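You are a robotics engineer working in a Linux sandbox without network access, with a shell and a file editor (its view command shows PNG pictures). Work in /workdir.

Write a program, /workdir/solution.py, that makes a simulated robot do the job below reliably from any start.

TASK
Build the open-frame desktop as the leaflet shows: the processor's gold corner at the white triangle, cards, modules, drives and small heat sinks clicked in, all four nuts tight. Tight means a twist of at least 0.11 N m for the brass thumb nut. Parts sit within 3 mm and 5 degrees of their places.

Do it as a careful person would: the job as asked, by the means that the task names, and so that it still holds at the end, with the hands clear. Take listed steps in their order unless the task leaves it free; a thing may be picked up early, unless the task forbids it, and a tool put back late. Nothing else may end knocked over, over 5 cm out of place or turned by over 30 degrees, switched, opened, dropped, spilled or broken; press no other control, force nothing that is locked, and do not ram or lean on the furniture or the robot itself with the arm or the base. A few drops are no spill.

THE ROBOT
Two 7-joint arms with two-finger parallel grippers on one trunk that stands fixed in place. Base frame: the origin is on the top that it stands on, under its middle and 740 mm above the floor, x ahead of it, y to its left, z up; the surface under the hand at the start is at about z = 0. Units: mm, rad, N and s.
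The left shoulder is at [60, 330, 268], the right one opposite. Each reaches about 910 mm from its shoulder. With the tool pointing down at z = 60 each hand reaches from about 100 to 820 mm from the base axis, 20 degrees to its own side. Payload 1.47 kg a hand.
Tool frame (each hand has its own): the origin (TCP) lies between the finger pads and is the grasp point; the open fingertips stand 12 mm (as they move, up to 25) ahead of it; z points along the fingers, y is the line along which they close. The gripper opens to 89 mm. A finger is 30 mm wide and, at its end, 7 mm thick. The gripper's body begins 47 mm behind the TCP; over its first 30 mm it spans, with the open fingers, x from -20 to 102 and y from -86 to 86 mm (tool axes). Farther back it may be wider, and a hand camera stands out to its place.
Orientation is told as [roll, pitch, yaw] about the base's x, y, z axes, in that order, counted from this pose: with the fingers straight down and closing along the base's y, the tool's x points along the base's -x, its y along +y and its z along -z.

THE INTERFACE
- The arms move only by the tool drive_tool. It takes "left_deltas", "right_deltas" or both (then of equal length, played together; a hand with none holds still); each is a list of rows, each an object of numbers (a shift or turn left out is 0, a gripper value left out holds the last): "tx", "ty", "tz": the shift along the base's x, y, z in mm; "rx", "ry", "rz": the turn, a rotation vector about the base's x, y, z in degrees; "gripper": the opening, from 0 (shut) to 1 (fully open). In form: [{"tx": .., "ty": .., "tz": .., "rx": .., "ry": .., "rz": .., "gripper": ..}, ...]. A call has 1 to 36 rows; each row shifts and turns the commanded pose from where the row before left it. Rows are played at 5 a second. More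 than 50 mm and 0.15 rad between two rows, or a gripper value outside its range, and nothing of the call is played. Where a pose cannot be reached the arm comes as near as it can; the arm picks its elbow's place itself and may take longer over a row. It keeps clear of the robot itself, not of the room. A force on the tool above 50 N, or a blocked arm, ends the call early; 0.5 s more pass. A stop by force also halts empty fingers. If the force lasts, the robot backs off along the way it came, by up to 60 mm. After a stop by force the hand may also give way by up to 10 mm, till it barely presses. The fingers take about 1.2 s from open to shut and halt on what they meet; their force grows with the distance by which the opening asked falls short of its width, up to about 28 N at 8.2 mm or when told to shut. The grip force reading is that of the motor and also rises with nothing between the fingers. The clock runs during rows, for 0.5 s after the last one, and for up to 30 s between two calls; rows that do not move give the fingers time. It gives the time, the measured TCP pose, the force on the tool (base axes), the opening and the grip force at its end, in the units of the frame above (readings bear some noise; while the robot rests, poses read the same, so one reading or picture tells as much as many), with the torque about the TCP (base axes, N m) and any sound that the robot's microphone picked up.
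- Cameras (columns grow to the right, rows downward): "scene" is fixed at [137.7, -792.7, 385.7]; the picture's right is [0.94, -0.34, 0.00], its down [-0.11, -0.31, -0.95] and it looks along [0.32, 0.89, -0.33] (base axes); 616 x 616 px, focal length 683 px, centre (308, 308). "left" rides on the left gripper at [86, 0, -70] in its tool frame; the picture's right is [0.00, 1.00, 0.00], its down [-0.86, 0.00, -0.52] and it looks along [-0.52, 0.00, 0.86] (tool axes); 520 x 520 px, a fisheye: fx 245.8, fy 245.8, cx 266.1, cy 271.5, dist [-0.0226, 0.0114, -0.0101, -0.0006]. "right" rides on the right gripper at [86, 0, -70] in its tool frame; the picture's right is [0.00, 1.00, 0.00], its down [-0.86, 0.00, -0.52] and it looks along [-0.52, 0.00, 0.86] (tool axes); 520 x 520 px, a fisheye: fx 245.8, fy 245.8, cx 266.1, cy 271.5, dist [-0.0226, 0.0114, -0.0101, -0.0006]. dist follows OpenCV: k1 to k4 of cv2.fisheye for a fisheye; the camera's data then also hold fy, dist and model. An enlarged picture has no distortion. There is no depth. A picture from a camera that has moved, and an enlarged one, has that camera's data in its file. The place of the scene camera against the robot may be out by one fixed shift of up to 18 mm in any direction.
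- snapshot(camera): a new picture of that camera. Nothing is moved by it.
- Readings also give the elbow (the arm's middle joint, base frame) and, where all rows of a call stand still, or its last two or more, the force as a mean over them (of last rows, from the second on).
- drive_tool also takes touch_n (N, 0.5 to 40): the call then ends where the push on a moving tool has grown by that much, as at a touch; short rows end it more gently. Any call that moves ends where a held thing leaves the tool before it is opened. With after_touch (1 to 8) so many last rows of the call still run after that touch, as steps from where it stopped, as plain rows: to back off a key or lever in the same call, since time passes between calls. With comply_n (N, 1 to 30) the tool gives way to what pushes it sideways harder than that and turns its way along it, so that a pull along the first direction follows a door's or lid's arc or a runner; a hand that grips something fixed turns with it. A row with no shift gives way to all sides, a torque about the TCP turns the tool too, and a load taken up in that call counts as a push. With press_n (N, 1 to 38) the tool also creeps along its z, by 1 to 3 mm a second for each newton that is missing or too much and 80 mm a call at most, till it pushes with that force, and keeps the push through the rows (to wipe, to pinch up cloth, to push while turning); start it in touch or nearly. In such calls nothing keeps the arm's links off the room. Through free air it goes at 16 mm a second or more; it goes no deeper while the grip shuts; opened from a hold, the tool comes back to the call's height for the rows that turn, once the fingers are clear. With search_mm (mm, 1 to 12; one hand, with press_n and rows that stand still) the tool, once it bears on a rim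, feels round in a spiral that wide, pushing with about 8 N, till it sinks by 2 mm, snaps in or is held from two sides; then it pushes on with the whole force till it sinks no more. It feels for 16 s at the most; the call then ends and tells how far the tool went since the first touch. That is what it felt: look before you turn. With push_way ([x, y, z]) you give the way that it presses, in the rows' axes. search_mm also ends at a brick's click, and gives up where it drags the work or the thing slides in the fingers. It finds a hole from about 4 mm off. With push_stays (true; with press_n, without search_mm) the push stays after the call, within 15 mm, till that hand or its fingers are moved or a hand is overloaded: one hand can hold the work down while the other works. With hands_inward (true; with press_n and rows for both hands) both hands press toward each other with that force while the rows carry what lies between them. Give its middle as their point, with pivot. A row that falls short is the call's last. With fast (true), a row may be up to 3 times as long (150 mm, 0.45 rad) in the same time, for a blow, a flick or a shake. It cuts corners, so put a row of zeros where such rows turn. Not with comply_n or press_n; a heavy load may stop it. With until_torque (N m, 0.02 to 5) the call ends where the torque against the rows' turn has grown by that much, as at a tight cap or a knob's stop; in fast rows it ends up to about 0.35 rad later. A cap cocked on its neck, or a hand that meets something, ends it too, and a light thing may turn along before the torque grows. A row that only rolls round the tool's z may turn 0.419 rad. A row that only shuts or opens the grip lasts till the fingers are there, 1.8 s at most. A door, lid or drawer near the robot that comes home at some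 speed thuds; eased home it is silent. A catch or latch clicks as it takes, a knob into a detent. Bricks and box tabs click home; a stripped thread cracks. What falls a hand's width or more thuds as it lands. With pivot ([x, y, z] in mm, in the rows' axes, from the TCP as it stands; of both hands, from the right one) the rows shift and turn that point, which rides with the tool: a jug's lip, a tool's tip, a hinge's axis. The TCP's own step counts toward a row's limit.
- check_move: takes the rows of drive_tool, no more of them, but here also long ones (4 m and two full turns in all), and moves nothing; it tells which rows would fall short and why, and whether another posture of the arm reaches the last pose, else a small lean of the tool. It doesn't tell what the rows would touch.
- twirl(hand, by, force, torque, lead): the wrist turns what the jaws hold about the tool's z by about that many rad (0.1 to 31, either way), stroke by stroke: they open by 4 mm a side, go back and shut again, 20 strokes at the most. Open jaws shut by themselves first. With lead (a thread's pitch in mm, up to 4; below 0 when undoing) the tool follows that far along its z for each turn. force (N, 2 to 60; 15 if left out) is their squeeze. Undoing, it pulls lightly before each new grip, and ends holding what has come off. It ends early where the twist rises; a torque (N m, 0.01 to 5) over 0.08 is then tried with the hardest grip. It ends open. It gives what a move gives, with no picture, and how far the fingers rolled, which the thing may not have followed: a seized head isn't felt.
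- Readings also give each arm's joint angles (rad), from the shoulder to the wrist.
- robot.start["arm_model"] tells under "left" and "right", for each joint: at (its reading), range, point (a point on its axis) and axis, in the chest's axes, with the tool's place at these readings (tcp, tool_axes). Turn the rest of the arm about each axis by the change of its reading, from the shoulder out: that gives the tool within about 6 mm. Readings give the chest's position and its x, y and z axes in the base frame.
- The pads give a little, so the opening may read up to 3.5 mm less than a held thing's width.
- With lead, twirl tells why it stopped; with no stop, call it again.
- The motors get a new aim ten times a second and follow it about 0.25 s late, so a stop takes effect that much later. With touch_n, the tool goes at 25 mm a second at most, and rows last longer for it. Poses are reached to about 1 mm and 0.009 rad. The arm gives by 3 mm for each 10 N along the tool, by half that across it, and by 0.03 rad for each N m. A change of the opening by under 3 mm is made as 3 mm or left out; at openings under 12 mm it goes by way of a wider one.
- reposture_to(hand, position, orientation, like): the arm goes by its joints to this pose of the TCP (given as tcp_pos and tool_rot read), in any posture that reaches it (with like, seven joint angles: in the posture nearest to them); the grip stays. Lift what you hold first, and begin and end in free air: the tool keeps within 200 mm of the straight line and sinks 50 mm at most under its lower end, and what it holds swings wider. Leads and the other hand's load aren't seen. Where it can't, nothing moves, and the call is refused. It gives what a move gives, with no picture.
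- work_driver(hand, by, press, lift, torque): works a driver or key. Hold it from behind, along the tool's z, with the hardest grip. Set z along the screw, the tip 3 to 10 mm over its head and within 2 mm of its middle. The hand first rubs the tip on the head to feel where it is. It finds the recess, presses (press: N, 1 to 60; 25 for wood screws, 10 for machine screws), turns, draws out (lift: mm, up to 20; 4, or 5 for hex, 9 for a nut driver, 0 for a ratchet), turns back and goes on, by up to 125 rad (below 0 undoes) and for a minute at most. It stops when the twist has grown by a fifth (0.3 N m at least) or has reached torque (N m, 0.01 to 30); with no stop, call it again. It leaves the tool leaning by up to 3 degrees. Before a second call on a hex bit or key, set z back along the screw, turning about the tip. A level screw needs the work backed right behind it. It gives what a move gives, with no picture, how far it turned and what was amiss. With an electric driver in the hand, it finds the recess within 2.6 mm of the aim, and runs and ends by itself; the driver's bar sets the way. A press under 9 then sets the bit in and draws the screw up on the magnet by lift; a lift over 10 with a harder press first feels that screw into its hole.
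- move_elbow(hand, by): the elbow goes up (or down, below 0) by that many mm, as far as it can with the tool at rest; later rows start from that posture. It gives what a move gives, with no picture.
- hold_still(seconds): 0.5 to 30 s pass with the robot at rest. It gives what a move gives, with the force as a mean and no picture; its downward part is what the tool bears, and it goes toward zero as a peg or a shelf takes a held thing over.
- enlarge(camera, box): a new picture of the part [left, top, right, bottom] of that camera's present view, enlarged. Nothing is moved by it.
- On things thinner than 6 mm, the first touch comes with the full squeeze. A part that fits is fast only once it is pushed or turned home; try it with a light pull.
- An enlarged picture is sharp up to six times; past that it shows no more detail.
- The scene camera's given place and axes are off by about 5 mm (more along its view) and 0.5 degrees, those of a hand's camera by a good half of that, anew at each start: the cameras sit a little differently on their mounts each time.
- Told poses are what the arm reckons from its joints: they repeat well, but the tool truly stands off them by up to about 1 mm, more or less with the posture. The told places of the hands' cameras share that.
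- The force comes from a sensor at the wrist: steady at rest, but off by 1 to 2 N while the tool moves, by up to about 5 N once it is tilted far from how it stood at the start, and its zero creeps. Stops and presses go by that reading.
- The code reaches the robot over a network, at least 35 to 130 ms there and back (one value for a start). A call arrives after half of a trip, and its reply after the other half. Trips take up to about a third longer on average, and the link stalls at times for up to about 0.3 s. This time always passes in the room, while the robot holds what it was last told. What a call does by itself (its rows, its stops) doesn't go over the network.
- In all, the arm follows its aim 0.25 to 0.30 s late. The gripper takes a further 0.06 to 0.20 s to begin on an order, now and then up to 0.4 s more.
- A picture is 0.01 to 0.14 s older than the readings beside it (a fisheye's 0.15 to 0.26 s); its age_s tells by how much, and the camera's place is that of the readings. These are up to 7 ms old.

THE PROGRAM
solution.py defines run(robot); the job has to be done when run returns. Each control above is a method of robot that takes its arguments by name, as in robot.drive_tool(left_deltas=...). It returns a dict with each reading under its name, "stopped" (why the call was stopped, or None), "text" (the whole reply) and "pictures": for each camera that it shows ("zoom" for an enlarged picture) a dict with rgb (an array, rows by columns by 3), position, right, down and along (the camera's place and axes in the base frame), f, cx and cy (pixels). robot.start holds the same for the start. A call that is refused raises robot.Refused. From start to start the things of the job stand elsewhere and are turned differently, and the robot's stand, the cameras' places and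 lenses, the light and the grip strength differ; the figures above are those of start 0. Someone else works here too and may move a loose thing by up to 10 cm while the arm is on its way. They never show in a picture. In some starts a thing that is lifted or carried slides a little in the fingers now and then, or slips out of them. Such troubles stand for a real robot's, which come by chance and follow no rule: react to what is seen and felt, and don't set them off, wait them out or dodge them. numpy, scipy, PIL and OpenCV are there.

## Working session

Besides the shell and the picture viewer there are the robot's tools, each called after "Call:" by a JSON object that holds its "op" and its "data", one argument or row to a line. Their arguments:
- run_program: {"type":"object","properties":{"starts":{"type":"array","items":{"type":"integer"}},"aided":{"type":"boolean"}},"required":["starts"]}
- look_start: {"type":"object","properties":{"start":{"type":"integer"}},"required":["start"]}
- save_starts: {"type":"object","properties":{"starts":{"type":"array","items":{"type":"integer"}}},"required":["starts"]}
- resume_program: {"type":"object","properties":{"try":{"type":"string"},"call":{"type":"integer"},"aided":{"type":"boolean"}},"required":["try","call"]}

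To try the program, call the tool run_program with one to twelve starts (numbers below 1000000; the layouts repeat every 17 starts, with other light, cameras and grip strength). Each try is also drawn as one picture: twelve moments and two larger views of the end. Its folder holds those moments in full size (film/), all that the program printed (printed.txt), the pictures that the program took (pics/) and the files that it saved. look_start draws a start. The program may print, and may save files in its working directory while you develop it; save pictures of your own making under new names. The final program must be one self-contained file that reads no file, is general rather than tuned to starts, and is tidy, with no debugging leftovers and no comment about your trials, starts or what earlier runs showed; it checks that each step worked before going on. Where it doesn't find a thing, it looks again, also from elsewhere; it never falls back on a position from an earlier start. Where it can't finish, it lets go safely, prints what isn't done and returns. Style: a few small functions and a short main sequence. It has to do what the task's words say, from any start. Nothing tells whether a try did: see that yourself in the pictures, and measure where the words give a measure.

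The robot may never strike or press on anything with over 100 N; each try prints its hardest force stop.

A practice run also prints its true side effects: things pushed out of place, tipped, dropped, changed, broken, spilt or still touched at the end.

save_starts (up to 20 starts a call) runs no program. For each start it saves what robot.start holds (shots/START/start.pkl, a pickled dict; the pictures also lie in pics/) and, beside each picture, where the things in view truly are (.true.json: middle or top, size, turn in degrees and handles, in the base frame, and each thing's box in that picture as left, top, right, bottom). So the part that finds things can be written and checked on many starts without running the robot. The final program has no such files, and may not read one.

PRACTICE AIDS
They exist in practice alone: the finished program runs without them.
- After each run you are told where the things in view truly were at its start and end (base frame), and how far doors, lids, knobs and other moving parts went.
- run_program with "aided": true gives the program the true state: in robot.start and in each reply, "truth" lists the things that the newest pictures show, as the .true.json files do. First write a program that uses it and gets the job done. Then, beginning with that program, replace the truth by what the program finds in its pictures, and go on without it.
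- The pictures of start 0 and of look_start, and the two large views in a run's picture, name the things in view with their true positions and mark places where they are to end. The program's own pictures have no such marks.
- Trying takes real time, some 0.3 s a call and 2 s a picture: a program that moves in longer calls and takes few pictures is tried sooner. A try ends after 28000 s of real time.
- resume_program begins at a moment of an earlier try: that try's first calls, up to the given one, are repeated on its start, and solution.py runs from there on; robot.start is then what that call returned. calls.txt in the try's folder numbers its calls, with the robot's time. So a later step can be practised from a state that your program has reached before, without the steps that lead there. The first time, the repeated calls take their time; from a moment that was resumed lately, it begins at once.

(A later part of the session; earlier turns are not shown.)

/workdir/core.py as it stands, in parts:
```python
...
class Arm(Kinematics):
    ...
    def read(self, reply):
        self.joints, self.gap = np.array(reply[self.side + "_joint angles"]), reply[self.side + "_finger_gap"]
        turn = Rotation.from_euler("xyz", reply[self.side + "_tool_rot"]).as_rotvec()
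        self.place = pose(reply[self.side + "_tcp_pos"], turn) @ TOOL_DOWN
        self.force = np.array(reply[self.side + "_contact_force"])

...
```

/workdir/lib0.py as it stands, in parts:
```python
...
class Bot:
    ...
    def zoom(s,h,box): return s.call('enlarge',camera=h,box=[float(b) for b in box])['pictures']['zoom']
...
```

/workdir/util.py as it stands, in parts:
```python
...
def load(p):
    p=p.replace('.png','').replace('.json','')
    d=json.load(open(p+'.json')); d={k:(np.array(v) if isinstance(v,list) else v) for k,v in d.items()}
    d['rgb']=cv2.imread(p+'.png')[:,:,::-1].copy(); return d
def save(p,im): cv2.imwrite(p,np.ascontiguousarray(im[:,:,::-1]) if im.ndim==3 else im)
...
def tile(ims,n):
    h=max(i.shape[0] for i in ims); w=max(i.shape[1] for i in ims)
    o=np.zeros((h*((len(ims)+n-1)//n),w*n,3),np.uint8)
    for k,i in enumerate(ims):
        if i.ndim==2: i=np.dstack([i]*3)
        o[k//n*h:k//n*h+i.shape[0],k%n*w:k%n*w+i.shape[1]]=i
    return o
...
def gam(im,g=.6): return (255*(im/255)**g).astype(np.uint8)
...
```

```bash
cd /workdir && diff src_029/k_work.py src/k_work.py | head -120; diff src_029/g_parts.py src/g_parts.py | head -80
```

```text
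23,27c23,29
<     place, quality = measure(part, arm.look_at(part.outline(8)), [1.5, 1.5, height, tilt, tilt, yaw],
<                              [4, 4, 2 * height, 0.04, 0.04, 3 * yaw], others, stretch=part.stretch)
<     part.put(place, part.base)
<     if quality < 0.1 or not part.is_near(expected, 7, 0.3):
<         raise Trouble(f"the {part.name} is no longer where it was")
---
>     view = arm.look_at(part.outline(8))
>     if view.sees(placed(expected, part.shape.skin[0][:200]), others).mean() > 0.15:
>         place, quality = measure(part, view, [1.5, 1.5, height, tilt, tilt, yaw], [4, 4, 2 * height, 0.04, 0.04, 3 * yaw],
>                                  others, stretch=part.stretch)
>         part.put(place, part.base)
>         if quality < 0.1 or not part.is_near(expected, 7, 0.3):
>             raise Trouble(f"the {part.name} is no longer where it was")
30c32
<         return part.body.at(place).clearance(between_fingers(width).at(backed(tool, short))) < 0
---
>         return part.body.at(part.place).clearance(between_fingers(width).at(backed(tool, short))) < 0
32c34
<     tool = place @ grip.tools[0]
---
>     tool = part.place @ grip.tools[0]
34c36
<     free = free and arm.slide(backed(tool, 1.5 * shallow), speed=20, touch_n=5)
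---
>     free = free and arm.slide(backed(tool, 0.5 * shallow), speed=20, touch_n=5)
58a61,68
> def squared(arm):
>     """The held part's place with the faces that lie nearly flat on the pads lying quite so."""
>     part, closing = arm.held, arm.place[:3, 1]
>     normal = max([*part.place[:3, :3].T, *-part.place[:3, :3].T], key=closing.dot)
>     turn = np.cross(normal, closing) * (normal @ closing > np.cos(0.06))
>     return pose(part.middle, turn) @ pose(-part.middle) @ part.place
> 
> 
61c71
<     part, expected, closing = arm.held, arm.held.place, arm.place[:3, 1]
---
>     part, expected, closing = arm.held, squared(arm), arm.place[:3, 1]
63a74
>     part.put(expected, arm)
69c80
<     place, quality = measure(part, view, [0.45, 0.3, 2.8, 0.008, 0.009, 0.008], [4, 0.4, 4, 0.012, 0.12, 0.012],
---
>     place, quality = measure(part, view, [0.45, 0.3, 2.8, 0.003, 0.009, 0.006], [4, 0.4, 4, 0.004, 0.12, 0.008],
212a224,253
> def walls_felt(arm, idle):
>     """Moves the held part to either side of its foot. Gives the ways in which it met a wall."""
>     start, ways = raised(arm.place, 0.7), []
>     for way in np.outer((1, -1), arm.held.place[:3, 0]):
>         arm.slide(start, speed=20)
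>         arm.slide(pose(2.5 * way) @ start, speed=8, touch_n=5)
>         if (idle - arm.bear()) @ way > 0.8:
>             ways.append(way)
>     arm.slide(start, speed=20)
>     return ways
> 
> 
> def push_in(bench, arm, seat):
>     """Lowers the held part into its seat and presses on it. If its thin foot then stands beside the slot, it moves over."""
>     part, clicks, idle = arm.held, arm.clicks, arm.bear()
>     while True:
>         feel_in(bench, arm, seat)
>         if arm.clicks == clicks and not isinstance(part, Nut):
>             arm.press(26 if part.clicks else 7)
>         walls = walls_felt(arm, idle) if part.topples and arm.clicks == clicks and part.misses < 4 else None
>         if walls is None or len(walls) == 2 or arm.clicks > clicks:
>             return
>         part.misses += 1
>         arm.slide(raised(arm.place, part.depth + (8 if walls else HOVER)), speed=30)
>         if not walls:
>             raise Trouble(f"the {part.name} has missed its slot")
>         arm.slide(pose(4.8 * walls[0]) @ arm.aim, speed=30)
>         part.put(raised(bench.frame.place @ seat, part.depth + 4), arm)
> 
> 
311,315c352
<     feel_in(bench, arm, seat)
<     if isinstance(part, Nut):
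<         part.turned = 0.0
<     elif arm.clicks == clicks:
<         arm.press(26 if part.clicks else 7)
---
>     push_in(bench, arm, seat)
319a357
>         part.turned = 0.0
359,365c397,407
<     """Draws the nuts tight crosswise, and goes round twice, so that the fan stays level and none is left slack."""
<     for nut in 2 * nuts:
<         started, nut.done, nut.snug = nut.done, False, True
<         with contextlib.suppress(Trouble):
<             nut.done = started and screw_down(bench, nut)
<         if not nut.done:
<             install(bench, nut)
---
>     """Draws the nuts tight crosswise. The fan settles under them, so it goes round till none of them gives any more."""
>     for _ in range(4):
>         before = np.array([nut.turned for nut in nuts])
>         for nut in nuts:
>             started, nut.done, nut.snug = nut.done, False, True
>             with contextlib.suppress(Trouble):
>                 nut.done = started and screw_down(bench, nut)
>             if not nut.done:
>                 install(bench, nut)
>         if np.abs(before - [nut.turned for nut in nuts]).max() < 1.5 or not all(nut.done for nut in nuts):
>             break
7a8
>         self.tried = []  # where it has been looked or reached for in vain
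92,93c93
<         self.done, self.mishaps = False, collections.Counter()
<         self.tried = []  # where it has been reached for in vain
---
>         self.done, self.mishaps, self.misses = False, collections.Counter(), 0
98c98
<             super().put(place, self.home[0])
---
>             super().put(raised(place, self.home[1][2] - place[2, 3]), self.home[0])
123a124,128
>     def topples(self):
>         """Whether its foot is too thin to stand on."""
>         return np.ptp(self.shape.corners[self.shape.corners[:, 2] < 1, 0]) < 2
> 
>     @property
138,139c143,145
<         """The turns about its middle after which the part fills the same room, but is not the same."""
<         size, middle, turns = self.shape.high - self.shape.low, self.shape.middle, [np.eye(4)]
---
>         """The turns about the middle of its bulk after which the part fills about the same room, but is not the same."""
>         bulk = max(massive(self.shape.solids), key=lambda rings: np.ptp(rings, axis=(0, 1)).prod())
>         size, middle, turns = self.shape.high - self.shape.low, bulk.mean((0, 1)), [np.eye(4)]
228,229c234,235
<         [Nut("thumb nut", NUT, (*(SOCKET + stud), BOARD + 51), 1, 9, across("x", 8.8, 8.8, 3, 11) + across("z", 7, 7, 0, 11),
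<              clicks=False) for stud in STUDS],
---
>         [Nut("thumb nut", NUT, (*(SOCKET + stud), BOARD + 51), 1, 9,
>              across("x", 8.8, 1, 5, 11) + across("x", 4.5, 1, -0.4, 2.6) + across("z", 7, 7, 0, 11), clicks=False) for stud in STUDS],
236c242
<          Coin("coin cell", COIN, slot("coin"), 2, 6, across("x", 1.6, 7, 3, 17) + across("y", 1.6, 10, 7, 13),
---
>          Coin("coin cell", COIN, slot("coin"), 2, 6, across("x", 1.6, 7, 3, 17) + across("y", 2.4, 10, 9, 11),
```

```bash
cd /workdir && ls -l --time-style=full-iso runs/031_start*/printed.txt | awk '{print $7,$9}' | cut -c1-8,19-; cat runs/031_start97/pics/005_zoom.json; echo; grep -h SAY runs/029_start*/dev.txt | sed 's/SAY [^:]*: //' | sort | uniq -c | sort -rn; grep -n "RNG *=" src/*.py; cat util.py
```

```text
09:51:56 runs/031_start100/printed.txt
09:01:29 runs/031_start101/printed.txt
09:50:22 runs/031_start102/printed.txt
09:11:19 runs/031_start103/printed.txt
09:10:10 runs/031_start92/printed.txt
09:01:20 runs/031_start93/printed.txt
09:07:36 runs/031_start94/printed.txt
09:28:52 runs/031_start95/printed.txt
08:35:45 runs/031_start96/printed.txt
09:55:55 runs/031_start97/printed.txt
09:22:17 runs/031_start98/printed.txt
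09:16:18 runs/031_start99/printed.txt
{"position": [250.4, 108.2, 298.6], "right": [0.0092, 0.9999, 0.0002], "down": [0.9614, -0.0088, 0.2751], "along": [0.2751, -0.0024, -0.9614], "f": 415.3, "cx": 262.0, "cy": 429.9, "age_s": 0.202}
     13 the fingers missed the thumb nut
     12 SAY The desktop is built.
      7 the fingers missed the coin cell
      6 the thumb nut is no longer where it was
      4 the flash module is not home
      3 the power module is not home
      3 the network card was not found
      3 the fingers missed the processor
      2 the thumb nut slipped out of the fingers
      2 the processor is no longer where it was
      2 the power module does not go in
      2 the network card is not home
      2 the network card does not go in
      2 the cooler fan does not go in
      2 the coin cell is no longer where it was
      2 the chipset heat sink is no longer where it was
      1 the teal disk drive was not found
      1 the regulator heat sink slipped out of the fingers
      1 the regulator heat sink is not home
      1 the processor slipped out of the fingers
      1 the network card slipped out of the fingers
      1 the network card keeps changing hands
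      1 the graphics card slipped out of the fingers
      1 the fingers missed the teal disk drive
      1 the fingers missed the cooler fan
      1 the fingers missed the chipset heat sink
      1 the chipset heat sink is not home
src/a_geometry.py:17:RNG = np.random.default_rng(0)
import json,glob,numpy as np,cv2
def load(p):
    p=p.replace('.png','').replace('.json','')
    d=json.load(open(p+'.json')); d={k:(np.array(v) if isinstance(v,list) else v) for k,v in d.items()}
    d['rgb']=cv2.imread(p+'.png')[:,:,::-1].copy(); return d
def save(p,im): cv2.imwrite(p,np.ascontiguousarray(im[:,:,::-1]) if im.ndim==3 else im)
def project(c,P):
    P=np.asarray(P,float); R=np.array([c['right'],c['down'],c['along']]); q=(P-c['position'])@R.T
    if c.get('model')=='fisheye':
        r=np.hypot(q[...,0],q[...,1]); th=np.arctan2(r,q[...,2]); k=c['dist']
        td=th*(1+k[0]*th**2+k[1]*th**4+k[2]*th**6+k[3]*th**8); s=td/np.maximum(r,1e-9)
        return np.stack([c['cx']+c['f']*s*q[...,0],c['cy']+c['fy']*s*q[...,1]],-1)
    z=np.where(q[...,2]>1e-6,q[...,2],1e-6)
    return np.stack([c['cx']+c['f']*q[...,0]/z,c['cy']+c['f']*q[...,1]/z],-1)
def tile(ims,n):
    h=max(i.shape[0] for i in ims); w=max(i.shape[1] for i in ims)
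    o=np.zeros((h*((len(ims)+n-1)//n),w*n,3),np.uint8)
    for k,i in enumerate(ims):
        if i.ndim==2: i=np.dstack([i]*3)
        o[k//n*h:k//n*h+i.shape[0],k%n*w:k%n*w+i.shape[1]]=i
    return o
def grid(im,x0,x1,y0,y1,s,step,flip=True):
    im=im.copy()
    for x in range(int(np.ceil(x0/step))*step,int(x1),step):
        u=int(round((x-x0)*s)); im[::5,u]=(255,0,0); cv2.putText(im,str(x),(u+1,10),0,.38,(255,255,0))
    for y in range(int(np.floor(y0/step)+1)*step,int(y1)+1,step):
        v=min(int(round((y1-y)*s)),len(im)-1); im[v,::5]=(255,0,0); cv2.putText(im,str(y),(0,v-1),0,.38,(255,255,0))
    return im
def plane(c,T,axes,at,x0,x1,y0,y1,s):
    V,U=np.meshgrid(np.arange(y1,y0,-1/s),np.arange(x0,x1,1/s),indexing='ij'); P=np.full(U.shape+(3,),float(at)); P[...,axes[0]]=U; P[...,axes[1]]=V
    P=P@T[:3,:3].T+T[:3,3]; uv=project(c,P).astype(np.float32)
    return cv2.remap(c['rgb'],uv[...,0],uv[...,1],cv2.INTER_CUBIC),uv,P
def gam(im,g=.6): return (255*(im/255)**g).astype(np.uint8)
def draw_boxes(im,c,B,col=(255,0,0),k=1):
    import itertools
    S=np.array(list(itertools.product((-1,1),repeat=3))); g=np.random.default_rng(0).normal(size=(150,3)); g/=np.linalg.norm(g,axis=1)[:,None]
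    for T,h,r in zip(B.poses,B.half,B.radius):
        P=((S*h)@T[:3,:3].T+T[:3,3])[:,None]+g*r
        if ((P-c['position'])@c['along']).min()<30: continue
        uv=project(c,P.reshape(-1,3))*k
        cv2.polylines(im,[cv2.convexHull(uv.astype(np.int32))],True,col,1)
```

```bash
cd /workdir && cat src/c_vision.py
```

```text
# ---------------------------------------------------------------- pictures

CAMERA_IN_TOOL = pose((86, 0, -70), -31.1 * DEG * Y) @ pose(turn=np.pi / 2 * Z)
STEPS = np.arange(-14, 15)  # where a picture is read across an expected edge


def pixels_of(lens, points):
    """Where points, given in a camera's axes, show in its picture."""
    if "dist" in lens:
        off_axis = np.linalg.norm(points[..., :2], axis=-1, keepdims=True)
        angle = np.arctan2(off_axis, points[..., 2:])
        flat = unit(points[..., :2]) * angle * np.polyval(np.r_[lens["dist"][::-1], 1], angle ** 2)
    else:
        flat = points[..., :2] / np.maximum(points[..., 2:], 1e-3)
    return flat * lens["f"] + [lens["cx"] - 0.5, lens["cy"] - 0.5]


def tones(rgb):
    """Two measures of hue and one of brightness."""
    red, green, blue = np.moveaxis(np.log(np.maximum(rgb, 0) + 18), -1, 0)
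    return np.stack([red - green, blue - green, (red + green + blue) / 3], -1)


def likeness(rgb, colours):
    """How like the palette's colours the given ones are, from 0 to 1."""
    seen, palette = tones(rgb), PALETTE[colours]
    offset = seen - tones(palette[..., :3] * (rgb.sum(-1) / palette[..., :3].sum(-1))[..., None])
    offset[..., 2] = seen[..., 2] - tones(palette[..., :3])[..., 2]
    return np.exp(-((offset / palette[..., [3, 3, 4]]) ** 2).sum(-1) / 2)


def table_gains(rgb, slack):
    """The gains of red, green and blue that bring the table, where it shows, to its colour."""
    small = cv2.resize(rgb.astype(np.float32), (52, 52), interpolation=cv2.INTER_AREA).reshape(-1, 3)
    off_hue = np.linalg.norm((tones(small) - tones(PALETTE[0, :3]))[:, :2], axis=1)
    table = small[(off_hue < slack) & (small.min(1) > 35) & (small.max(1) < 250)]
    return 1.1 * PALETTE[0, :3] / np.median(table[table[:, 1] >= np.median(table[:, 1])], 0) if len(table) > 200 else np.ones(3)


def tint_of(rgb):
    """The gains that take a camera's colour cast out, from a picture that shows much of the table."""
    tint = np.ones(3)
    for slack in (0.14, 0.1, 0.07):
        tint = tint * table_gains(rgb * tint, slack)
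    return tint / tint[1]


class View:
    """A picture with the pose of its camera and the things that ride with it."""
    novelty = 1.0  # a half-size map of where a thing that is looked for may have come to

    def __init__(self, picture, mount, tint, riders, station):
        self.rgb, self.mount, self.riders = picture["rgb"], mount, riders
        self.station = station  # how to take it again
        self.lens = {key: picture[key] for key in ("f", "cx", "cy", "dist") if key in picture}
        told = pose_of_axes(*(picture[key] for key in ("position", "right", "down", "along")))
        self.told = pose(told[:3, 3], turn_of(told))
        self.gains = tint * table_gains(self.rgb * tint, 0.08)[1]

    @property
    def camera(self):
        return self.told @ self.mount

    def pixels(self, points):
        return pixels_of(self.lens, placed(inv(self.camera), points))

    def shows(self, points, border=3):
        pixels = self.pixels(points)
        return ((pixels > border) & (pixels < len(self.rgb) - 1 - border)).all(-1)

    def rays(self, pixels):
        flat = (pixels - [self.lens["cx"] - 0.5, self.lens["cy"] - 0.5]) / self.lens["f"]
        if "dist" in self.lens:
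            angles = np.linspace(0, 1.5, 100)
            bent = angles * np.polyval(np.r_[self.lens["dist"][::-1], 1], angles ** 2)
            flat = unit(flat) * np.tan(np.interp(np.linalg.norm(flat, axis=1, keepdims=True), bent, angles))
        return turned(self.camera, unit(np.c_[flat, np.ones(len(flat))]))

    def colours(self, pixels, blur=0.7):
        """The balanced colours at a table of pixels."""
        image = cv2.GaussianBlur(self.rgb.astype(np.float32), (0, 0), blur)
        pixels = pixels.astype(np.float32)
        return cv2.remap(image, pixels[..., 0], pixels[..., 1], cv2.INTER_LINEAR, borderMode=cv2.BORDER_REPLICATE) * self.gains

    def hits(self, rays, things):
        """The depth, colour and normal of what the rays meet first among (shape, pose) pairs."""
        depths, colours, normals = np.full(len(rays), 1e4), np.full(len(rays), -1), np.zeros((len(rays), 3))
        for shape, place in list(things) + self.riders:
            depth, faces = shape.cast(placed(inv(place), self.camera[:3, 3]), rays @ place[:3, :3])
            nearer = depth < depths
            depths[nearer], colours[nearer] = depth[nearer], shape.colours[faces[nearer]]
            normals[nearer] = turned(place, shape.normals[faces[nearer]])
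        return depths, colours, normals

    def grid(self, step):
        return np.stack(np.meshgrid(*[np.arange((step - 1) / 2, len(self.rgb), step)] * 2), -1)

    def layers(self, things):
        """Coarse half-size maps of the depth and the colour of the things."""
        grid, size = self.grid(6), (len(self.rgb) // 2,) * 2
        return [cv2.resize(layer.reshape(grid.shape[:2]), size, interpolation=cv2.INTER_NEAREST)
                for layer in self.hits(self.rays(grid.reshape(-1, 2)), things)[:2]]

    def covered(self, things):
        """A half-size map of where the things show."""
        return cv2.dilate(np.float32(self.layers(things)[1] >= 0), np.ones((5, 5)))

    def changes_since(self, old):
        """A half-size map of how surely each pixel differs from an older view that was taken from the same place."""
        grid, eye = self.grid(2), self.camera[:3, 3]
        rays = self.rays(grid.reshape(-1, 2))
        before = old.pixels(eye - rays * eye[2] / rays[:, 2:]).reshape(grid.shape)
        now, was = (np.log(view.colours(pixels, 1) + 30).astype(np.float32) for view, pixels in ((self, grid), (old, before)))
        flow = cv2.calcOpticalFlowFarneback(*(100 * image.mean(2) for image in (now, was)), None, 0.5, 3, 41, 3, 5, 1.2, 0)
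        shifted = cv2.remap(was, np.float32(grid / 2 - 0.25 + flow), None, cv2.INTER_LINEAR, borderMode=cv2.BORDER_REPLICATE)
        excess = np.min([np.linalg.norm(now - np.clip(now, cv2.erode(image, None), cv2.dilate(image, None)), axis=2)
                         for image in (was, shifted)], 0)
        return cv2.dilate(excess ** 4 / (excess ** 4 + 0.1 ** 4), None)

    def sees(self, points, things):
        seen = self.shows(points)
        sight = points[seen] - self.camera[:3, 3]
        seen[seen] = self.hits(unit(sight), things)[0] > np.linalg.norm(sight, axis=1) - 0.3
        return seen


@dataclass
class Trace:
    """Points on the edges that a view should show, and the edges that its picture has across each of them."""
    points: np.ndarray
    across: np.ndarray  # in pixels per step
    weights: np.ndarray
    places: np.ndarray  # in steps
    strengths: np.ndarray


def trace(view, shape, place, others, grain, limit):
    """Reads the picture across the shape's edges, in steps of about grain mm."""
    things = [(shape, place)] + others
    points, along = placed(place, shape.edges[0]), turned(place, shape.edges[1])
    chosen = RNG.permutation(np.flatnonzero(view.shows(points)))[:3 * limit]
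    chosen = chosen[view.sees(points[chosen], things)]
    points, along = points[chosen], along[chosen]
    pixels = view.pixels(points)
    tangents = view.pixels(points + 0.01 * along) - pixels
    scale = view.lens["f"] / np.linalg.norm(placed(place, shape.middle) - view.camera[:3, 3])
    weights = np.minimum(1, np.linalg.norm(tangents, axis=1) * 100 / scale)
    tangents = unit(tangents)
    across = tangents[:, ::-1] * [1, -1]
    (depth_a, colour_a, normal_a), (depth_b, colour_b, normal_b) = (
        view.hits(view.rays(pixels + side * across), things) for side in (-0.8, 0.8))
    crease, jump = (normal_a * normal_b).sum(1) < 0.8, np.abs(depth_a - depth_b) > 4
    weights *= np.where(colour_a != colour_b, 1, 0.4 * (crease | jump))
    kept = np.flatnonzero(weights > 0.1)[:limit]
    if len(kept) == 0:
        return None
    step = max(0.6, grain * scale)
    line = pixels[kept, None] + step * STEPS[:, None] * across[kept, None]
    rgb = view.colours(np.vstack([line + 1.5 * step * k * tangents[kept, None] for k in (-1, 0, 1)]), 0.8 * step)
    rgb = rgb.reshape(3, len(kept), -1, 3).mean(0)
    slope = np.linalg.norm(np.gradient(rgb, axis=1), axis=2)
    before, here, after = slope[:, 1:-3], slope[:, 2:-2], slope[:, 3:-1]
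    places = STEPS[2:-2] + np.clip((after - before) / (2 * np.maximum(2 * here - before - after, 1e-6)), -0.5, 0.5)
    contrast = np.linalg.norm(rgb[:, 4:] - rgb[:, :-4], axis=2) / (25 + (rgb[:, 4:] + rgb[:, :-4]).mean(2) / 2)
    strengths = (here >= before) * (here > after) * contrast ** 2 / (contrast ** 2 + 0.2 ** 2)
    for colour, side in ((colour_a[kept, None], rgb[:, :-4]), (colour_b[kept, None], rgb[:, 4:])):
        strengths *= np.where(colour < 0, 1, 0.45 + 0.55 * likeness(side, colour) ** 0.25)
    lighter = tones(PALETTE[colour_b, :3])[:, 2] - tones(PALETTE[colour_a, :3])[:, 2]
    marking = (~crease & ~jump & (np.abs(lighter) > 0.45))[kept, None]
    strengths[marking & (lighter[kept, None] * (rgb[:, 4:] - rgb[:, :-4]).sum(2) < 0)] *= 0.2
    return Trace(points[kept], across[kept] / step, weights[kept], places, strengths)


def align(rates, traces, offset, tries):
    """The change, in standard deviations, that lays the traces' points on edges; and the share that then lies on one."""
    weights, places, strengths = (np.concatenate([getattr(t, key) for t in traces]) for key in ("weights", "places", "strengths"))
    change = np.zeros(rates.shape[1])
    nearness = strengths @ np.exp(-np.subtract.outer(STEPS[2:-2], STEPS) ** 2 / 3) / (1 + strengths.sum(1, keepdims=True) / 8)
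    reach = np.minimum(1, 5 / np.sqrt((rates ** 2).mean(0) + 1e-9))
    for width in (1, 0.5, 0.3, 0.15) if tries else ():
        changes = change + width * reach * RNG.normal(size=(tries, len(change))) * (np.arange(tries) > 0)[:, None]
        steps = np.clip(np.rint(changes @ rates.T), STEPS[0], STEPS[-1]).astype(int) - STEPS[0]
        scores = nearness[np.arange(len(weights)), steps] @ weights / weights.sum()
        change = changes[np.argmax(scores - 0.002 * ((changes + offset) ** 2).sum(1))]
    for width in (2, 1.6, 1.3, 1.1, 1, 1, 1, 1):
        pull = strengths * np.exp(-((places - (rates @ change)[:, None]) / width) ** 2 / 2)
        trust = weights * pull.sum(1) / (pull.sum(1) + 0.25) * min(1, 100 / weights.sum())
        aims = (pull * places).sum(1) / (pull.sum(1) + 1e-9)
        change = np.linalg.solve(rates.T * trust @ rates + np.eye(len(change)), rates.T @ (trust * aims) - offset)
    return change, weights @ np.minimum(1, 1.6 * pull.sum(1)) / weights.sum()


def colour_match(shape, place, views, others):
    """The share of the shape's visible surface that has its colour in the views."""
    points, faces = (values[:500] for values in shape.skin)
    points, match, total = placed(place, points), 0, 1e-9
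    for view in views:
        seen = view.sees(points, [(shape, place)] + others)
        if seen.any():
            facing = np.abs((turned(place, shape.normals[faces[seen]]) * unit(points[seen] - view.camera[:3, 3])).sum(1))
            match += facing @ likeness(view.colours(view.pixels(points[seen])[None])[0], shape.colours[faces[seen]]) ** 0.25
            total += facing.sum()
    return match / total


def fit(shape, guess, views, spread, others=(), axes=np.eye(4), mount_spread=np.zeros(6), finest=0.0, stretch=0.0):
    """Lays the shape's edges on those in the views. Gives its pose and how well it fits, from 0 to 1.

    spread tells how far the guess may be out, along and about the given axes, and stretch how far its size may be, as a share.
    Each view may be a little out too; with a mount_spread the mount that the views share is corrected in place.
    """
    others, basis = list(others), np.kron(np.eye(2), axes[:3, :3]) * spread
    centred, mount = guess @ pose(shape.middle), views[0].mount.copy()
    slack = 0.0015 if len(views) > 1 else 0
    views = [copy.copy(view) for view in views]
    told = [view.told for view in views]
    zooms = [stretch * placed(inv(view.camera), centred[:3, 3]) for view in views]

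    def arranged(state):
        if np.any(mount_spread):
            views[0].mount[:] = mount @ nudged(np.eye(4), state[6:12] * mount_spread)
        for view, was, zoom, slip in zip(views, told, zooms, state[12:].reshape(-1, 3)):
            view.told = was @ pose(slip[2] * zoom, np.r_[slip[:2] * slack, 0])
        return nudged(centred, basis @ state[:6]) @ pose(-shape.middle)

    state, support = np.zeros(12 + 3 * len(views)), 0
    grain = (np.max(spread[:3]) + np.max(spread[3:]) * shape.radius / 2 + np.max(mount_spread)) / 6
    pixel = min(np.linalg.norm(centred[:3, 3] - view.camera[:3, 3]) / view.lens["f"] for view in views)
    finest = max(finest, 0.6 * pixel, 0.12)
    grains = np.geomspace(max(grain, finest), finest, 2 + int(np.log2(max(grain / finest, 1))))
    for grain in grains:
        place, traces, rates = arranged(state), [], []
        for k, view in enumerate(views):
            found = trace(view, shape, place, others, grain, 250 if grain > finest else 700)
            if found is not None:
                local = placed(inv(view.camera), found.points)
                slopes = np.stack([pixels_of(view.lens, local + 0.01 * axis) - pixels_of(view.lens, local) for axis in np.eye(3)], 1)
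                slopes = 100 * (slopes * found.across[:, None]).sum(2)
                outer, of_camera = turned(view.camera, slopes), -np.c_[slopes, np.cross(local, slopes)]
                rate = np.zeros((len(local), len(state)))
                rate[:, :6] = np.c_[outer, np.cross(found.points - placed(place, shape.middle), outer)] @ basis
                rate[:, 6:12] = of_camera * mount_spread
                rate[:, 12 + 3 * k:15 + 3 * k] = np.c_[of_camera[:, 3:5] * slack, of_camera[:, :3] @ zooms[k]]
                traces.append(found)
                rates.append(rate)
        if sum(found.weights.sum() for found in traces) < 8:
            return guess, 0.0
        change, support = align(np.vstack(rates), traces, state, 300 if grain > finest else 0)
        state += change
    place = arranged(state)
    return place, support * colour_match(shape, place, views, others)


def refit(fitted, guess, spread, wide, rivals=()):
    """A fit within spread of the guess, unless one within wide of it, or of a rival guess, is far better."""
    near = best = fitted(guess, spread)
    for starts, gain in (([guess], 1.3), (rivals, 1.7)):
        if len(starts):
            far = fitted(best_of(fitted(start, wide) for start in starts)[0], spread)
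            best = best_of([best, far]) if far[1] > gain * max(near[1], 0.12) + 0.03 else best
    return best


def clue_maps(view, shape, known, under):
    """Half-size maps of how much each pixel speaks for the ground, for each of the shape's colours and, last, for an edge."""
    rgb = cv2.pyrDown(view.rgb).astype(np.float32) * view.gains
    (depth, taken), (ground_depth, ground) = view.layers(known), view.layers(under)
    taken, ground = (taken >= 0) & (depth <= ground_depth), ground.clip(0)
    slope = np.linalg.norm(np.concatenate(np.gradient(np.log(rgb + 40), axis=(0, 1)), 2), axis=2)
    bare = np.maximum(likeness(rgb, 0), likeness(rgb, ground)) ** 0.4 / (1 + (cv2.blur(slope, (3, 3)) / 0.12) ** 4)
    maps = np.zeros((len(PALETTE) + 1,) + rgb.shape[:2], np.float32)
    for colour in set(shape.colours):
        like = likeness(rgb, colour) ** 0.5
        maps[colour] = np.clip(np.log((like + 0.02) / (like.mean() + 0.05)), -1.5, 1.5) + 0.5 - bare
        maps[colour][cv2.dilate(np.uint8(ground == colour), np.ones((3, 3))) > 0] *= 0.3
    edges = slope ** 2 / (slope ** 2 + 0.15 ** 2)
    maps[-1] = cv2.GaussianBlur(edges, (0, 0), 1) - 0.5 * cv2.GaussianBlur(edges, (0, 0), 6)
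    maps = np.minimum(maps, maps * view.novelty)
    maps[0] = np.maximum(bare, 1 - view.novelty) - 0.8
    taken[[0, -1]] = taken[:, [0, -1]] = True
    maps[:, taken] = 0
    return maps


def clue_points(shape, rest):
    """Points on the faces that show in a rest, on the ground round it and on the edges; their normals, and their maps."""
    def open_above(points):
        above = placed(inv(rest), 1e4 * Z)
        return shape.cast(above, unit(points - above))[0] > np.linalg.norm(points - above, axis=1) - 1

    (points, faces), edges = shape.skin, RNG.permutation(shape.edges[0])[:400]
    odds = open_above(points + 2 * shape.normals[faces]) * (0.25 + turned(rest, shape.normals[faces])[:, 2].clip(0))
    odds /= np.sqrt(np.bincount(shape.colours[faces], odds) + 1)[shape.colours[faces]]
    shown, edges = RNG.choice(len(faces), 110, p=odds / odds.sum()), edges[open_above(edges)][:60]
    corners, outward = placed(rest, shape.corners), ring(0, 1, 32)
    sides = ConvexHull(corners[:, :2] - corners[:, :2].mean(0)).equations
    rates = outward[:, :2] @ sides[:, :2].T / (6 - sides[:, 2])
    halo = np.r_[corners[:, :2].mean(0), corners[:, 2].min()] + outward / rates.max(1)[:, None]
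    facing = unit(np.c_[sides[rates.argmax(1), :2], np.full(32, 0.2)])
    return (np.vstack([points[shown], placed(inv(rest), halo), edges]).astype(np.float32),
            np.vstack([shape.normals[faces[shown]], turned(inv(rest), facing)]),
            np.r_[shape.colours[faces[shown]], np.zeros(32, int), np.full(len(edges), -1)])


def clue_scores(shape, points, normals, layers, places, views, maps):
    """A quick, rough measure of how well the shape fits the views at each of many places."""
    scores, counts = np.zeros(len(places)), np.zeros(len(places))
    for view, layer_maps in zip(views, maps):
        shown = view.shows(placed(places, shape.middle), 20)
        in_camera = (inv(view.camera) @ places[shown]).astype(np.float32)
        pixels = np.clip(pixels_of(view.lens, placed(in_camera, points)) / 2 + 0.5, 0, layer_maps.shape[1] - 1).astype(int)
        clues = layer_maps[layers, pixels[..., 1], pixels[..., 0]]
        sight = np.einsum("nji,nj->ni", in_camera[:, :3, :3], unit(in_camera[:, :3, 3]))
        facing = np.maximum(0, -sight @ normals.T)
        for group, weight in ((np.flatnonzero(layers > 0), 1), (np.flatnonzero(layers == 0), 2)):
            scores[shown] += weight * (clues[:, group] * facing[:, group]).sum(1) / (facing[:, group].sum(1) + len(group) / 40)
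        scores[shown] += 3 * clues[:, layers < 0].mean(1)
        counts += shown
    return scores / (counts + 0.1)


def freshness(shape, places, views):
    """For each place, how much of the shape's edges would lie where the views that show it best have changed."""
    shares = np.full((len(views) + 1,) + places.shape[:-2], 0.15)
    points = placed(places, shape.edges[0][::1 + len(shape.edges[0]) // 80])
    for k, view in enumerate(views):
        columns, rows = np.moveaxis(np.clip(view.pixels(points) / 2, 0, len(view.novelty) - 1).astype(int), -1, 0)
        shares[k] = (view.novelty[rows, columns] * view.shows(points)).mean(-1)
    return np.sort(shares, 0)[-2:].mean(0)


def steadiness(shape, places):
    """For each place, from 1 down to a half as the shape would stand ever taller on an ever narrower foot."""
    spread = turned(places, places[..., :3, :3] @ np.cov(shape.skin[0].T))
    return np.clip(2.2 * np.sqrt(np.linalg.eigvalsh(spread[..., :2, :2])[..., 0] / spread[..., 2, 2]), 0.5, 1)


def likely_spots(shape, layers, views, maps, height, around, radius, count):
    """Many spots near around, most of them where the views show the shape's colours and edges at the height for that spot."""
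    shares = np.r_[np.bincount(layers[layers > 0], minlength=len(PALETTE)) / (layers > 0).sum(), 2]
    spots = RNG.uniform(-radius, radius, (5 * count, 2)) + around[:2]
    spots, odds = np.c_[spots, height(spots)], np.full(len(spots), 1e-6)
    for view, layer_maps in zip(views, maps):
        size = 1 + shape.radius * view.lens["f"] / view.camera[2, 3] / 6
        likely = cv2.GaussianBlur(np.maximum(np.tensordot(shares, np.maximum(layer_maps, -0.3), 1), 0), (0, 0), size)
        shown = view.shows(spots)
        columns, rows = (view.pixels(spots[shown]) / 2).astype(int).T
        odds[shown] = np.maximum(odds[shown], likely[rows, columns] ** 2)
    return spots[RNG.choice(len(spots), count, p=odds / odds.sum()), :2]


def relief_of(things, around, radius):
    """A function that gives the height of the things over points near around."""
    steps, eye = np.arange(-radius, radius, 3.0), np.r_[around[:2], 1e5]
    sight = np.stack(np.meshgrid(steps, steps, -eye[2], indexing="ij"), -1).reshape(-1, 3)
    depths = np.min([shape.cast(placed(inv(place), eye), unit(sight) @ place[:3, :3])[0] for shape, place in things], 0)
    heights = np.maximum(0, np.linalg.norm(sight, axis=1) - depths).reshape(len(steps), -1)

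    def relief(points):
        cells = np.clip((points[..., :2] - around[:2] + radius) / 3 + 0.5, 0, len(steps) - 1).astype(int)
        return heights[cells[..., 0], cells[..., 1]]
    return relief


def settled(shape, place, relief):
    """The nearest pose in which the shape lies level on one of its sides, on what is under it."""
    corners = np.vstack([rings.reshape(-1, 3) for rings in massive(shape.solids)])
    sides = ConvexHull(corners).equations
    normals, heights = turned(place, sides[:, :3]), -sides @ np.r_[shape.skin[0].mean(0), 1]
    down = normals[np.argmin(heights + 1e3 * np.maximum(0, 0.95 + normals[:, 2]))]
    place = nudged(place @ pose(shape.middle), np.r_[0, 0, 0, np.cross(Z, down)]) @ pose(-shape.middle)
    feet = placed(place, corners)
    return raised(place, np.median(relief(feet)) - feet[:, 2].min())


def flat(points):
    return np.zeros(points.shape[:-1])


class Hunt:
    """The search for a shape near around. The known things hide what lies behind them; it may lie on those under it."""

    def __init__(self, shape, views, around, radius, known=(), under=(), relief=flat, credit=lambda places: 1):
        self.shape, self.views, self.around, self.radius, self.others = shape, views, around, radius, [*known, *under]
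        self.relief, self.credit = relief, credit
        self.maps = [clue_maps(view, shape, known, under) for view in views]
        hull = shape.corners[ConvexHull(shape.corners).vertices]
        self.feet = hull if relief is flat else np.vstack([hull, shape.skin[0][:50]])

    def hopes(self, rest, lean, floors, spin):
        """Rough (place, score) pairs for the shape lying about in a rest, between floors above the relief."""
        shape, count = self.shape, int(np.clip(100 * self.radius, 9000, 24000))
        points, normals, layers = clue_points(shape, rest)
        middle = points[layers != 0].mean(0)

        def places_of(states):
            places = pose(states[:, :3] * [1, 1, 0], states[:, 3:] * [1, 1, 0]) @ pose(turn=states[:, 3:] * Z) @ rest @ pose(-middle)
            feet = placed(places, self.feet)
            places[:, 2, 3] += np.maximum((self.relief(feet) - feet[..., 2]).max(1) + np.clip(states[:, 2], *floors), -feet[..., 2].min(1))
            return places

        height = np.mean(floors) - turned(rest, self.feet - middle)[:, 2].min()
        states = np.c_[likely_spots(shape, layers, self.views, self.maps, lambda spots: self.relief(spots) + height, self.around, self.radius, count),
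                       RNG.uniform((floors[0], -lean / 2, -lean / 2, -spin), (floors[1], lean / 2, lean / 2, spin), (count, 4))]
        jitter = np.array([shape.radius / 8, shape.radius / 8, np.ptp(floors) / 2, *[min(lean / 2, 0.3)] * 2, spin / 16])
        for keep in (80, 50, 30, 20, 14, 10, 7):
            scores = clue_scores(shape, points, normals, layers, places_of(states), self.views, self.maps)
            best = peaks(states, scores, max(shape.radius / 3, self.radius / 40), 2 * keep)
            scores = scores[best] + self.credit(places_of(states[best])) - 1
            order = np.argsort(-scores)[:keep]
            scores, best = scores[order], states[best[order]]
            states = np.repeat(best, 50, 0)
            states += jitter * RNG.normal(size=states.shape) * RNG.random((len(states), 1)) * (np.arange(len(states)) % 50 > 0)[:, None]
            jitter *= 0.75
        return list(zip(places_of(best), scores))

    def fitted(self, place, spread):
        """The fit from a place. Its quality counts less where little of the shape would show."""
        views = showing(self.views, placed(place, self.shape.middle))
        place, quality = fit(self.shape, place, views, np.array(spread), self.others, finest=0.35)
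        shown = np.mean([view.sees(placed(place, self.shape.skin[0][:100]), self.others).mean() for view in views])
        return place, quality * self.credit(place) * min(1, shown / 0.6)

    def finds(self, rests, leans=(0,), floors=(0, 0), spin=np.pi):
        """(Pose, quality) pairs for the shape lying about in the rests, the best first."""
        spread = np.array([2.5, 2.5, 0.3 + np.ptp(floors) / 4, *[0.003 + min(max(leans) / 3, 0.12)] * 2, 0.06])
        hopes = [self.hopes(rest, lean, floors, spin) for rest in rests for lean in leans]
        further = sorted((hope for kind in hopes for hope in kind[1:]), key=lambda hope: -hope[1])
        finds = [self.fitted(place, spread) for place, _ in [kind[0] for kind in hopes] + further[:8]]
        for wider in (5, 3, 4, 2):
            finds.append(self.fitted(best_of(finds)[0], spread * [wider, wider, 1, 1, 1, wider ** 0.5]))
        return sorted(finds, key=lambda found: -found[1])


def peaks(states, scores, apart, count):
    """The best states that differ in place or turn."""
    best, scores = [], scores.copy()
    while len(best) < count and scores.max() > -99:
        best.append(scores.argmax())
        offsets = states - states[best[-1]]
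        scores[(np.hypot(*offsets.T[:2]) < apart) & (np.cos(offsets[:, 5]) > 0.85)] = -99
    return np.array(best)


def best_of(finds):
    return max(finds, key=lambda found: found[1])


def showing(views, point):
    """The few views that show a point best."""
    ranked = sorted(views, key=lambda view: np.abs(view.pixels(point) - len(view.rgb) / 2).max())
    return ranked[:1] + [view for view in ranked[1:3] if view.shows(point, 20)]


def table_edge(views, axis, start):
    """How far beyond start the table's blue reaches along the base's x or y."""
    along, across = np.meshgrid(np.arange(start, max(860.0, start + 60)), np.arange(250, 680, 5) if axis else np.arange(-350, 650, 8))
    points = np.stack([across, along, 0 * along] if axis else [along, across, 0 * along], -1)
    blue = np.zeros(along.shape, bool)
    for view in views:
        rgb = view.colours(view.pixels(points))
        blue |= view.shows(points) & (likeness(rgb * 122 / (rgb[..., 1:2] + 1), 0) > 0.05) & (rgb[..., 2] > 50)
    share = np.convolve(blue.mean(0), np.ones(5) / 5, "same")
    drop = share[:-45] - np.lib.stride_tricks.sliding_window_view(share[6:], 40).max(1)
    return along[0, np.argmax(drop) + 3]
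```

```bash
cd /workdir && cat > pv.py <<'E'
"""pv.py RUN a b [COLS]: contact sheet of the pictures between two calls (or list n,n,n); pv.py RUN : one line per picture group"""
import sys,glob,os,json
from util import *
run=sys.argv[1]; F=sorted((int(os.path.basename(f).split('_')[0]),f) for f in glob.glob(f'runs/{run}/pics/*zoom.png'))
if len(sys.argv)==2 or sys.argv[2]=='-l':
    lo,hi=(map(int,sys.argv[3:5]) if len(sys.argv)>3 else (0,1e9))
    print(' '.join('%d:%s'%(n,','.join('%d'%x for x in (lambda c:np.array(c['position'])+np.array(c['along'])*(c['position'][2]-40)/max(.2,-c['along'][2]))(json.load(open(f[:-3]+'json')))[:2])) for n,f in F if lo<=n<=hi)); sys.exit()
if ',' in sys.argv[2]: ns=list(map(int,sys.argv[2].split(','))); sel=[(n,f) for n,f in F if n in ns]; rest=sys.argv[3:]
else: sel=[(n,f) for n,f in F if int(sys.argv[2])<=n<=int(sys.argv[3])]; rest=sys.argv[4:]
S=int(os.environ.get('S',250)); ims=[]
for n,f in sel:
    im=gam(cv2.resize(cv2.imread(f)[:,:,::-1],(S,S),interpolation=cv2.INTER_AREA),.75); cv2.putText(im,str(n),(3,14),0,.5,(255,0,255),2); ims.append(im)
save('v/a.png',tile(ims,int(rest[0]) if rest else 6)); print(len(ims))
E
cat > cs.py <<'E'
"""compact call sequence"""
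import sys,itertools
L=[l.split() for l in open(f'runs/{sys.argv[1]}/calls.txt') if l[0].isdigit()]
L=[(int(l[0]),float(l[1]),l[3]) for l in L if len(l)>3 and int(sys.argv[2])<=int(l[0])<=int(sys.argv[3]) and l[3]!='hold_still']
out=[]
for k,g in itertools.groupby(L,key=lambda l:l[2]):
    g=list(g); out.append('[%s]'%','.join(str(x[0]) for x in g) if k=='enlarge' else k[0]+(str(len(g)) if len(g)>1 else ''))
print(''.join(out))
E
python3 cs.py 031_start97 1300 1900; echo; python3 cs.py 031_start102 800 1250; echo; python3 cs.py 031_start96 250 731; echo; python3 cs.py 031_start95 1300 1990
```

```text
d6r8d3r[1321]r[1324]r3[1329]rdr2[1335]d5[1342]r6[1350]dr[1354]d5[1361]r5[1368]dr2[1373]d5[1380]r3[1385]dr[1389]d5[1396]r5[1403,1405]d[1408,1410]d18r2[1435]d10r3[1450]r[1453]dr[1457]d6[1465]r3[1470]dr[1474]d5[1481]r4[1487,1489]d[1492,1494]d17r3[1519]d10r[1532]r[1535]dr2[1540]d5[1547]r4[1553,1555]d[1558,1560]d12r[1576]r[1579]dr2[1584]d5[1591]r4[1597,1599]d[1602,1604]d16r[1624]d10r[1637]r[1640]dr[1644]d5[1651]r5[1658,1660]d[1663,1665]d13[1681]r[1684,1686]d[1689,1691]d7r4d3r[1709]r2[1713]r2[1717]r3d[1723]r2[1727]r[1730]r[1733]r[1736]r[1739]r[1742]r[1745]r[1748]r2d[1753]r[1756]r[1759]r3[1764]r3[1769]r[1772]r[1775]r[1778]r[1781]r4[1787]r2[1791]r[1794]r[1797]r[1800]r[1803]r[1806]r[1809]r[1812]r2[1816]r[1819]r[1822]r3[1827]r3[1832]r[1835]r[1838]r[1841]r[1844]r2[1848]r[1851]r[1854]r[1857]r[1860]r[1863]r[1866]r[1869]r[1872]r2[1876]r[1879]r[1882]r[1885]r[1888]r[1891]r[1894]r[1897]r[1900]

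dr[803]d5[810]r2[814,816]d[819,821]d18r2[846]d9r2[859]r[862]dr2[867]d5[874]r4[880]dr[884]d5[891]r5[898,900]d[903,905]d13[921]r[924,926]d[929,931]d13r3d3r3[956]r[959]r[962]r2d[967]r[970]r[973]r[976]r[979]r[982]r[985]r[988]r[991]r2d[996]r[999]r[1002]r[1005]r[1008]r[1011]r2[1015]r[1018]r[1021]r[1024]r[1027]r[1030]r[1033]r[1036]r[1039]r[1042]r[1045]r[1048]r2[1052]r[1055]r[1058]r[1061]r[1064]r[1067]r2[1071]r[1074]r[1077]rdr2[1083]d5r3[1093]r2[1097]r[1100]r[1103]r[1106]r[1109]r[1112]r[1115]r[1118]r[1121]r[1124]r[1127]r2d[1132]r[1135]r[1138]r[1141]r[1144]r[1147]r2[1151]r[1154]r[1157]r[1160]r[1163]r[1166]r[1169]r[1172]r[1175]r[1178]r[1181]r[1184]r2[1188]r[1191]r[1194]r[1197]r[1200]r[1203]r2[1207]r[1210]r[1213]dr[1217]d5r[1225]r[1228]r[1231]rd[1235]r[1238]r[1241]r[1244]r[1247]r[1250]

[250]d[253,255]d8[266]r[269]r[272]dr2[277]d5[284]r3[289,291]d[294,296]d10[309]r[312]r[315]rdr2[321]d5[328]r2[332,334]d[337,339]d6r[349]d2td2td2td2td2td2td2td2td2td2td2td2r2[388]r[391]dr[395]d5r[403]r[406]r[409]r[412]r[415]r[418]r[421]r[424]r[427]r[430]r[433]r[436]r[439]r[442]r[445]r[448]r[451]r[454]r[457]r[460]r[463]r[466]r[469]r[472]r[475]r[478]r[481]r[484]r[487]r[490]r[493]r[496]r[499]r[502]r[505]r[508]rdr2[514]d5[521]r2[525,527]d[530,532]d6r[542]d2td2td2td2td2td2td2td2td2td2td2td3r[581]d2td2td2td2td2td2td2r2[605]r[608]r[611]r[614]r[617]r[620]r[623]r[626]r[629]r[632]r[635]r[638]r[641]r[644]r[647]r[650]r[653]r[656]r[659]r[662]r[665]r[668]r[671]r[674]r[677]r[680]r[683]r[686]r[689]r[692]r[695]r[698]r[701]r[704]r[707]r[710]dr2[715]d2td2td2td2td2r2

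[1300]r2[1304]r2[1308]r[1311]r[1314]r[1317]r[1320]r[1323]r[1326]r[1329]r[1332]r2[1336]r[1339]r[1342]r2[1346]r[1349]r[1352]r[1355]r[1358]r[1361]r[1364]r[1367]r[1370]r2[1374]r[1377]r[1380]r[1383]r[1386]r[1389]r[1392]r[1395]r[1398]r2[1402]r[1405]r[1408]r2[1412]r[1415]r[1418]r[1421]r[1424]r3[1429]r2[1433]r[1436]r[1439]r[1442]r[1445]r[1448]r[1451]r[1454]r[1457]r2[1461]r[1464]r[1467]r2[1471]r[1474]r[1477]r[1480]r2[1484]r3[1489]r[1492]r[1495]r[1498]r2[1502]r[1505]r[1508]r[1511]r[1514]r[1517]r[1520]r[1523]r[1526]r2[1530]r[1533]r[1536]r2[1540]r[1543]r[1546]r[1549]r[1552]r[1555]r2[1559]r[1562]r[1565]r[1568]r[1571]r[1574]r[1577]r[1580]r[1583]r2[1587]r[1590]r[1593]r2[1597]r[1600]r[1603]r[1606]r[1609]r[1612]r[1615]r[1618]r[1621]r2[1625]r[1628]r[1631]r[1634]r[1637]r[1640]r[1643]r[1646]r[1649]r2[1653]r[1656]r[1659]r2[1663]r[1666]r[1669]r[1672]r[1675]r[1678]r2[1682]r[1685]r[1688]r[1691]r[1694]r[1697]r[1700]r[1703]r[1706]r2[1710]r[1713]r[1716]r2[1720]r[1723]r[1726]r[1729]r[1732]r[1735]r[1738]r[1741]r[1744]r2[1748]r[1751]r[1754]r[1757]r[1760]r[1763]r[1766]r[1769]r[1772]r2[1776]r[1779]r[1782]r2[1786]r[1789]r[1792]r[1795]r[1798]r[1801]r2[1805]r[1808]r[1811]r[1814]r[1817]r[1820]r[1823]r[1826]r[1829]r2[1833]r[1836]r[1839]r2[1843]r[1846]r[1849]r[1852]r[1855]r[1858]r[1861]r2[1865]r3[1870]r2[1874]r[1877]r[1880]r[1883]r[1886]r[1889]r[1892]r[1895]r[1898]r2[1902]r[1905]r[1908]r2[1912]r[1915]r[1918]r[1921]r[1924]r[1927]r2[1931]r[1934]r[1937]r[1940]r[1943]r[1946]r[1949]r[1952]r[1955]r2[1959]r[1962]r[1965]r2[1969]r[1972]r[1975]r[1978]r[1981]r[1984]r
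```

```bash
cd /workdir && S=300 python3 pv.py 031_start97 1637,1644,1651,1658,1660,1663,1665,1681,1684,1686,1689,1691,1709,1713,1717 5 && cp v/a.png v/b.png && S=300 python3 pv.py 031_start102 859,867,874,880,884,891,898,900,903,905,921,924,926,929,931,956,959,962,1074,1083 5
```

```text
1
3
```

View /workdir/v/b.png

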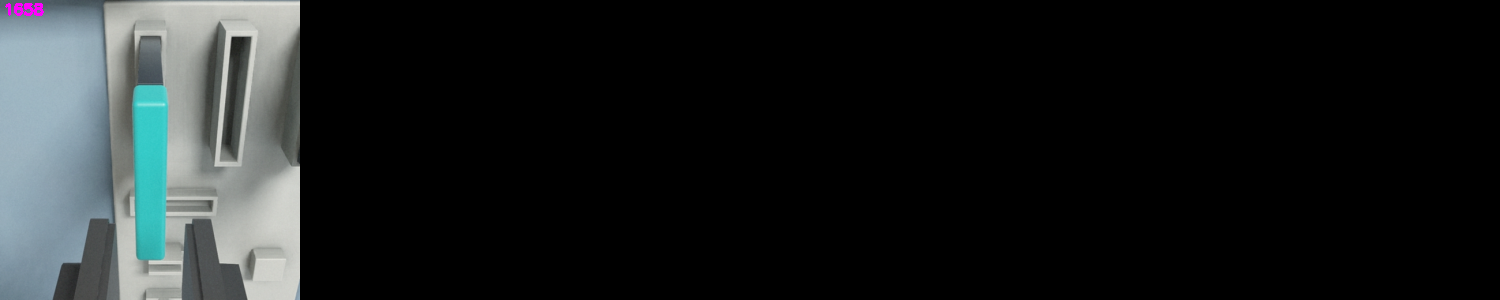

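View /workdir/v/a.png

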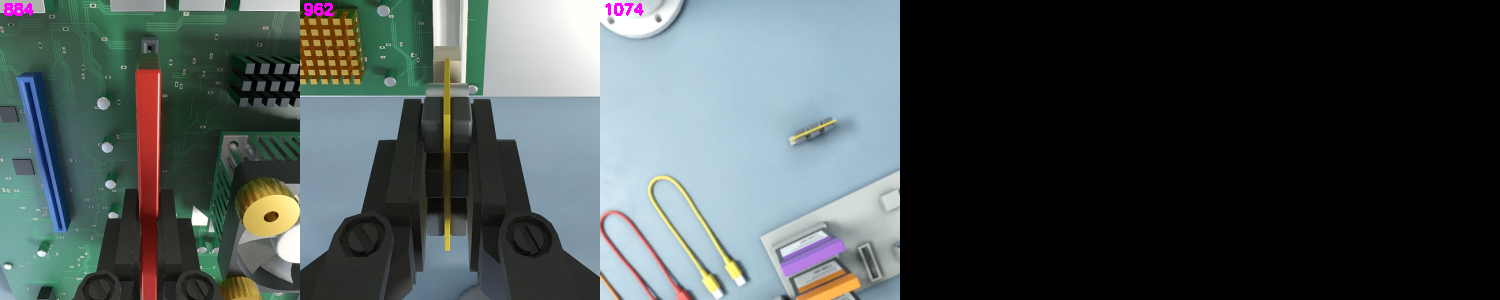

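```bash
cd /workdir && python3 - <<'E'
s=open('pv.py').read()
s=s.replace("if len(sys.argv)==2 or","C=[int(l.split()[0]) for l in open(f'runs/{run}/calls.txt') if 'enlarge' in l]; assert len(C)==len(F),(len(C),len(F)); F=[(c,f) for c,(n,f) in zip(C,F)]\nif len(sys.argv)==2 or")
open('pv.py','w').write(s)
E
S=300 python3 pv.py 031_start97 1637,1644,1651,1658,1660,1663,1665,1681,1684,1686,1689,1691,1709,1713,1717 5 && cp v/a.png v/b.png && S=300 python3 pv.py 031_start102 859,867,874,880,884,891,898,900,903,905,921,924,926,929,931,956,959,962,1074,1083 5
```

```text
15
20
```

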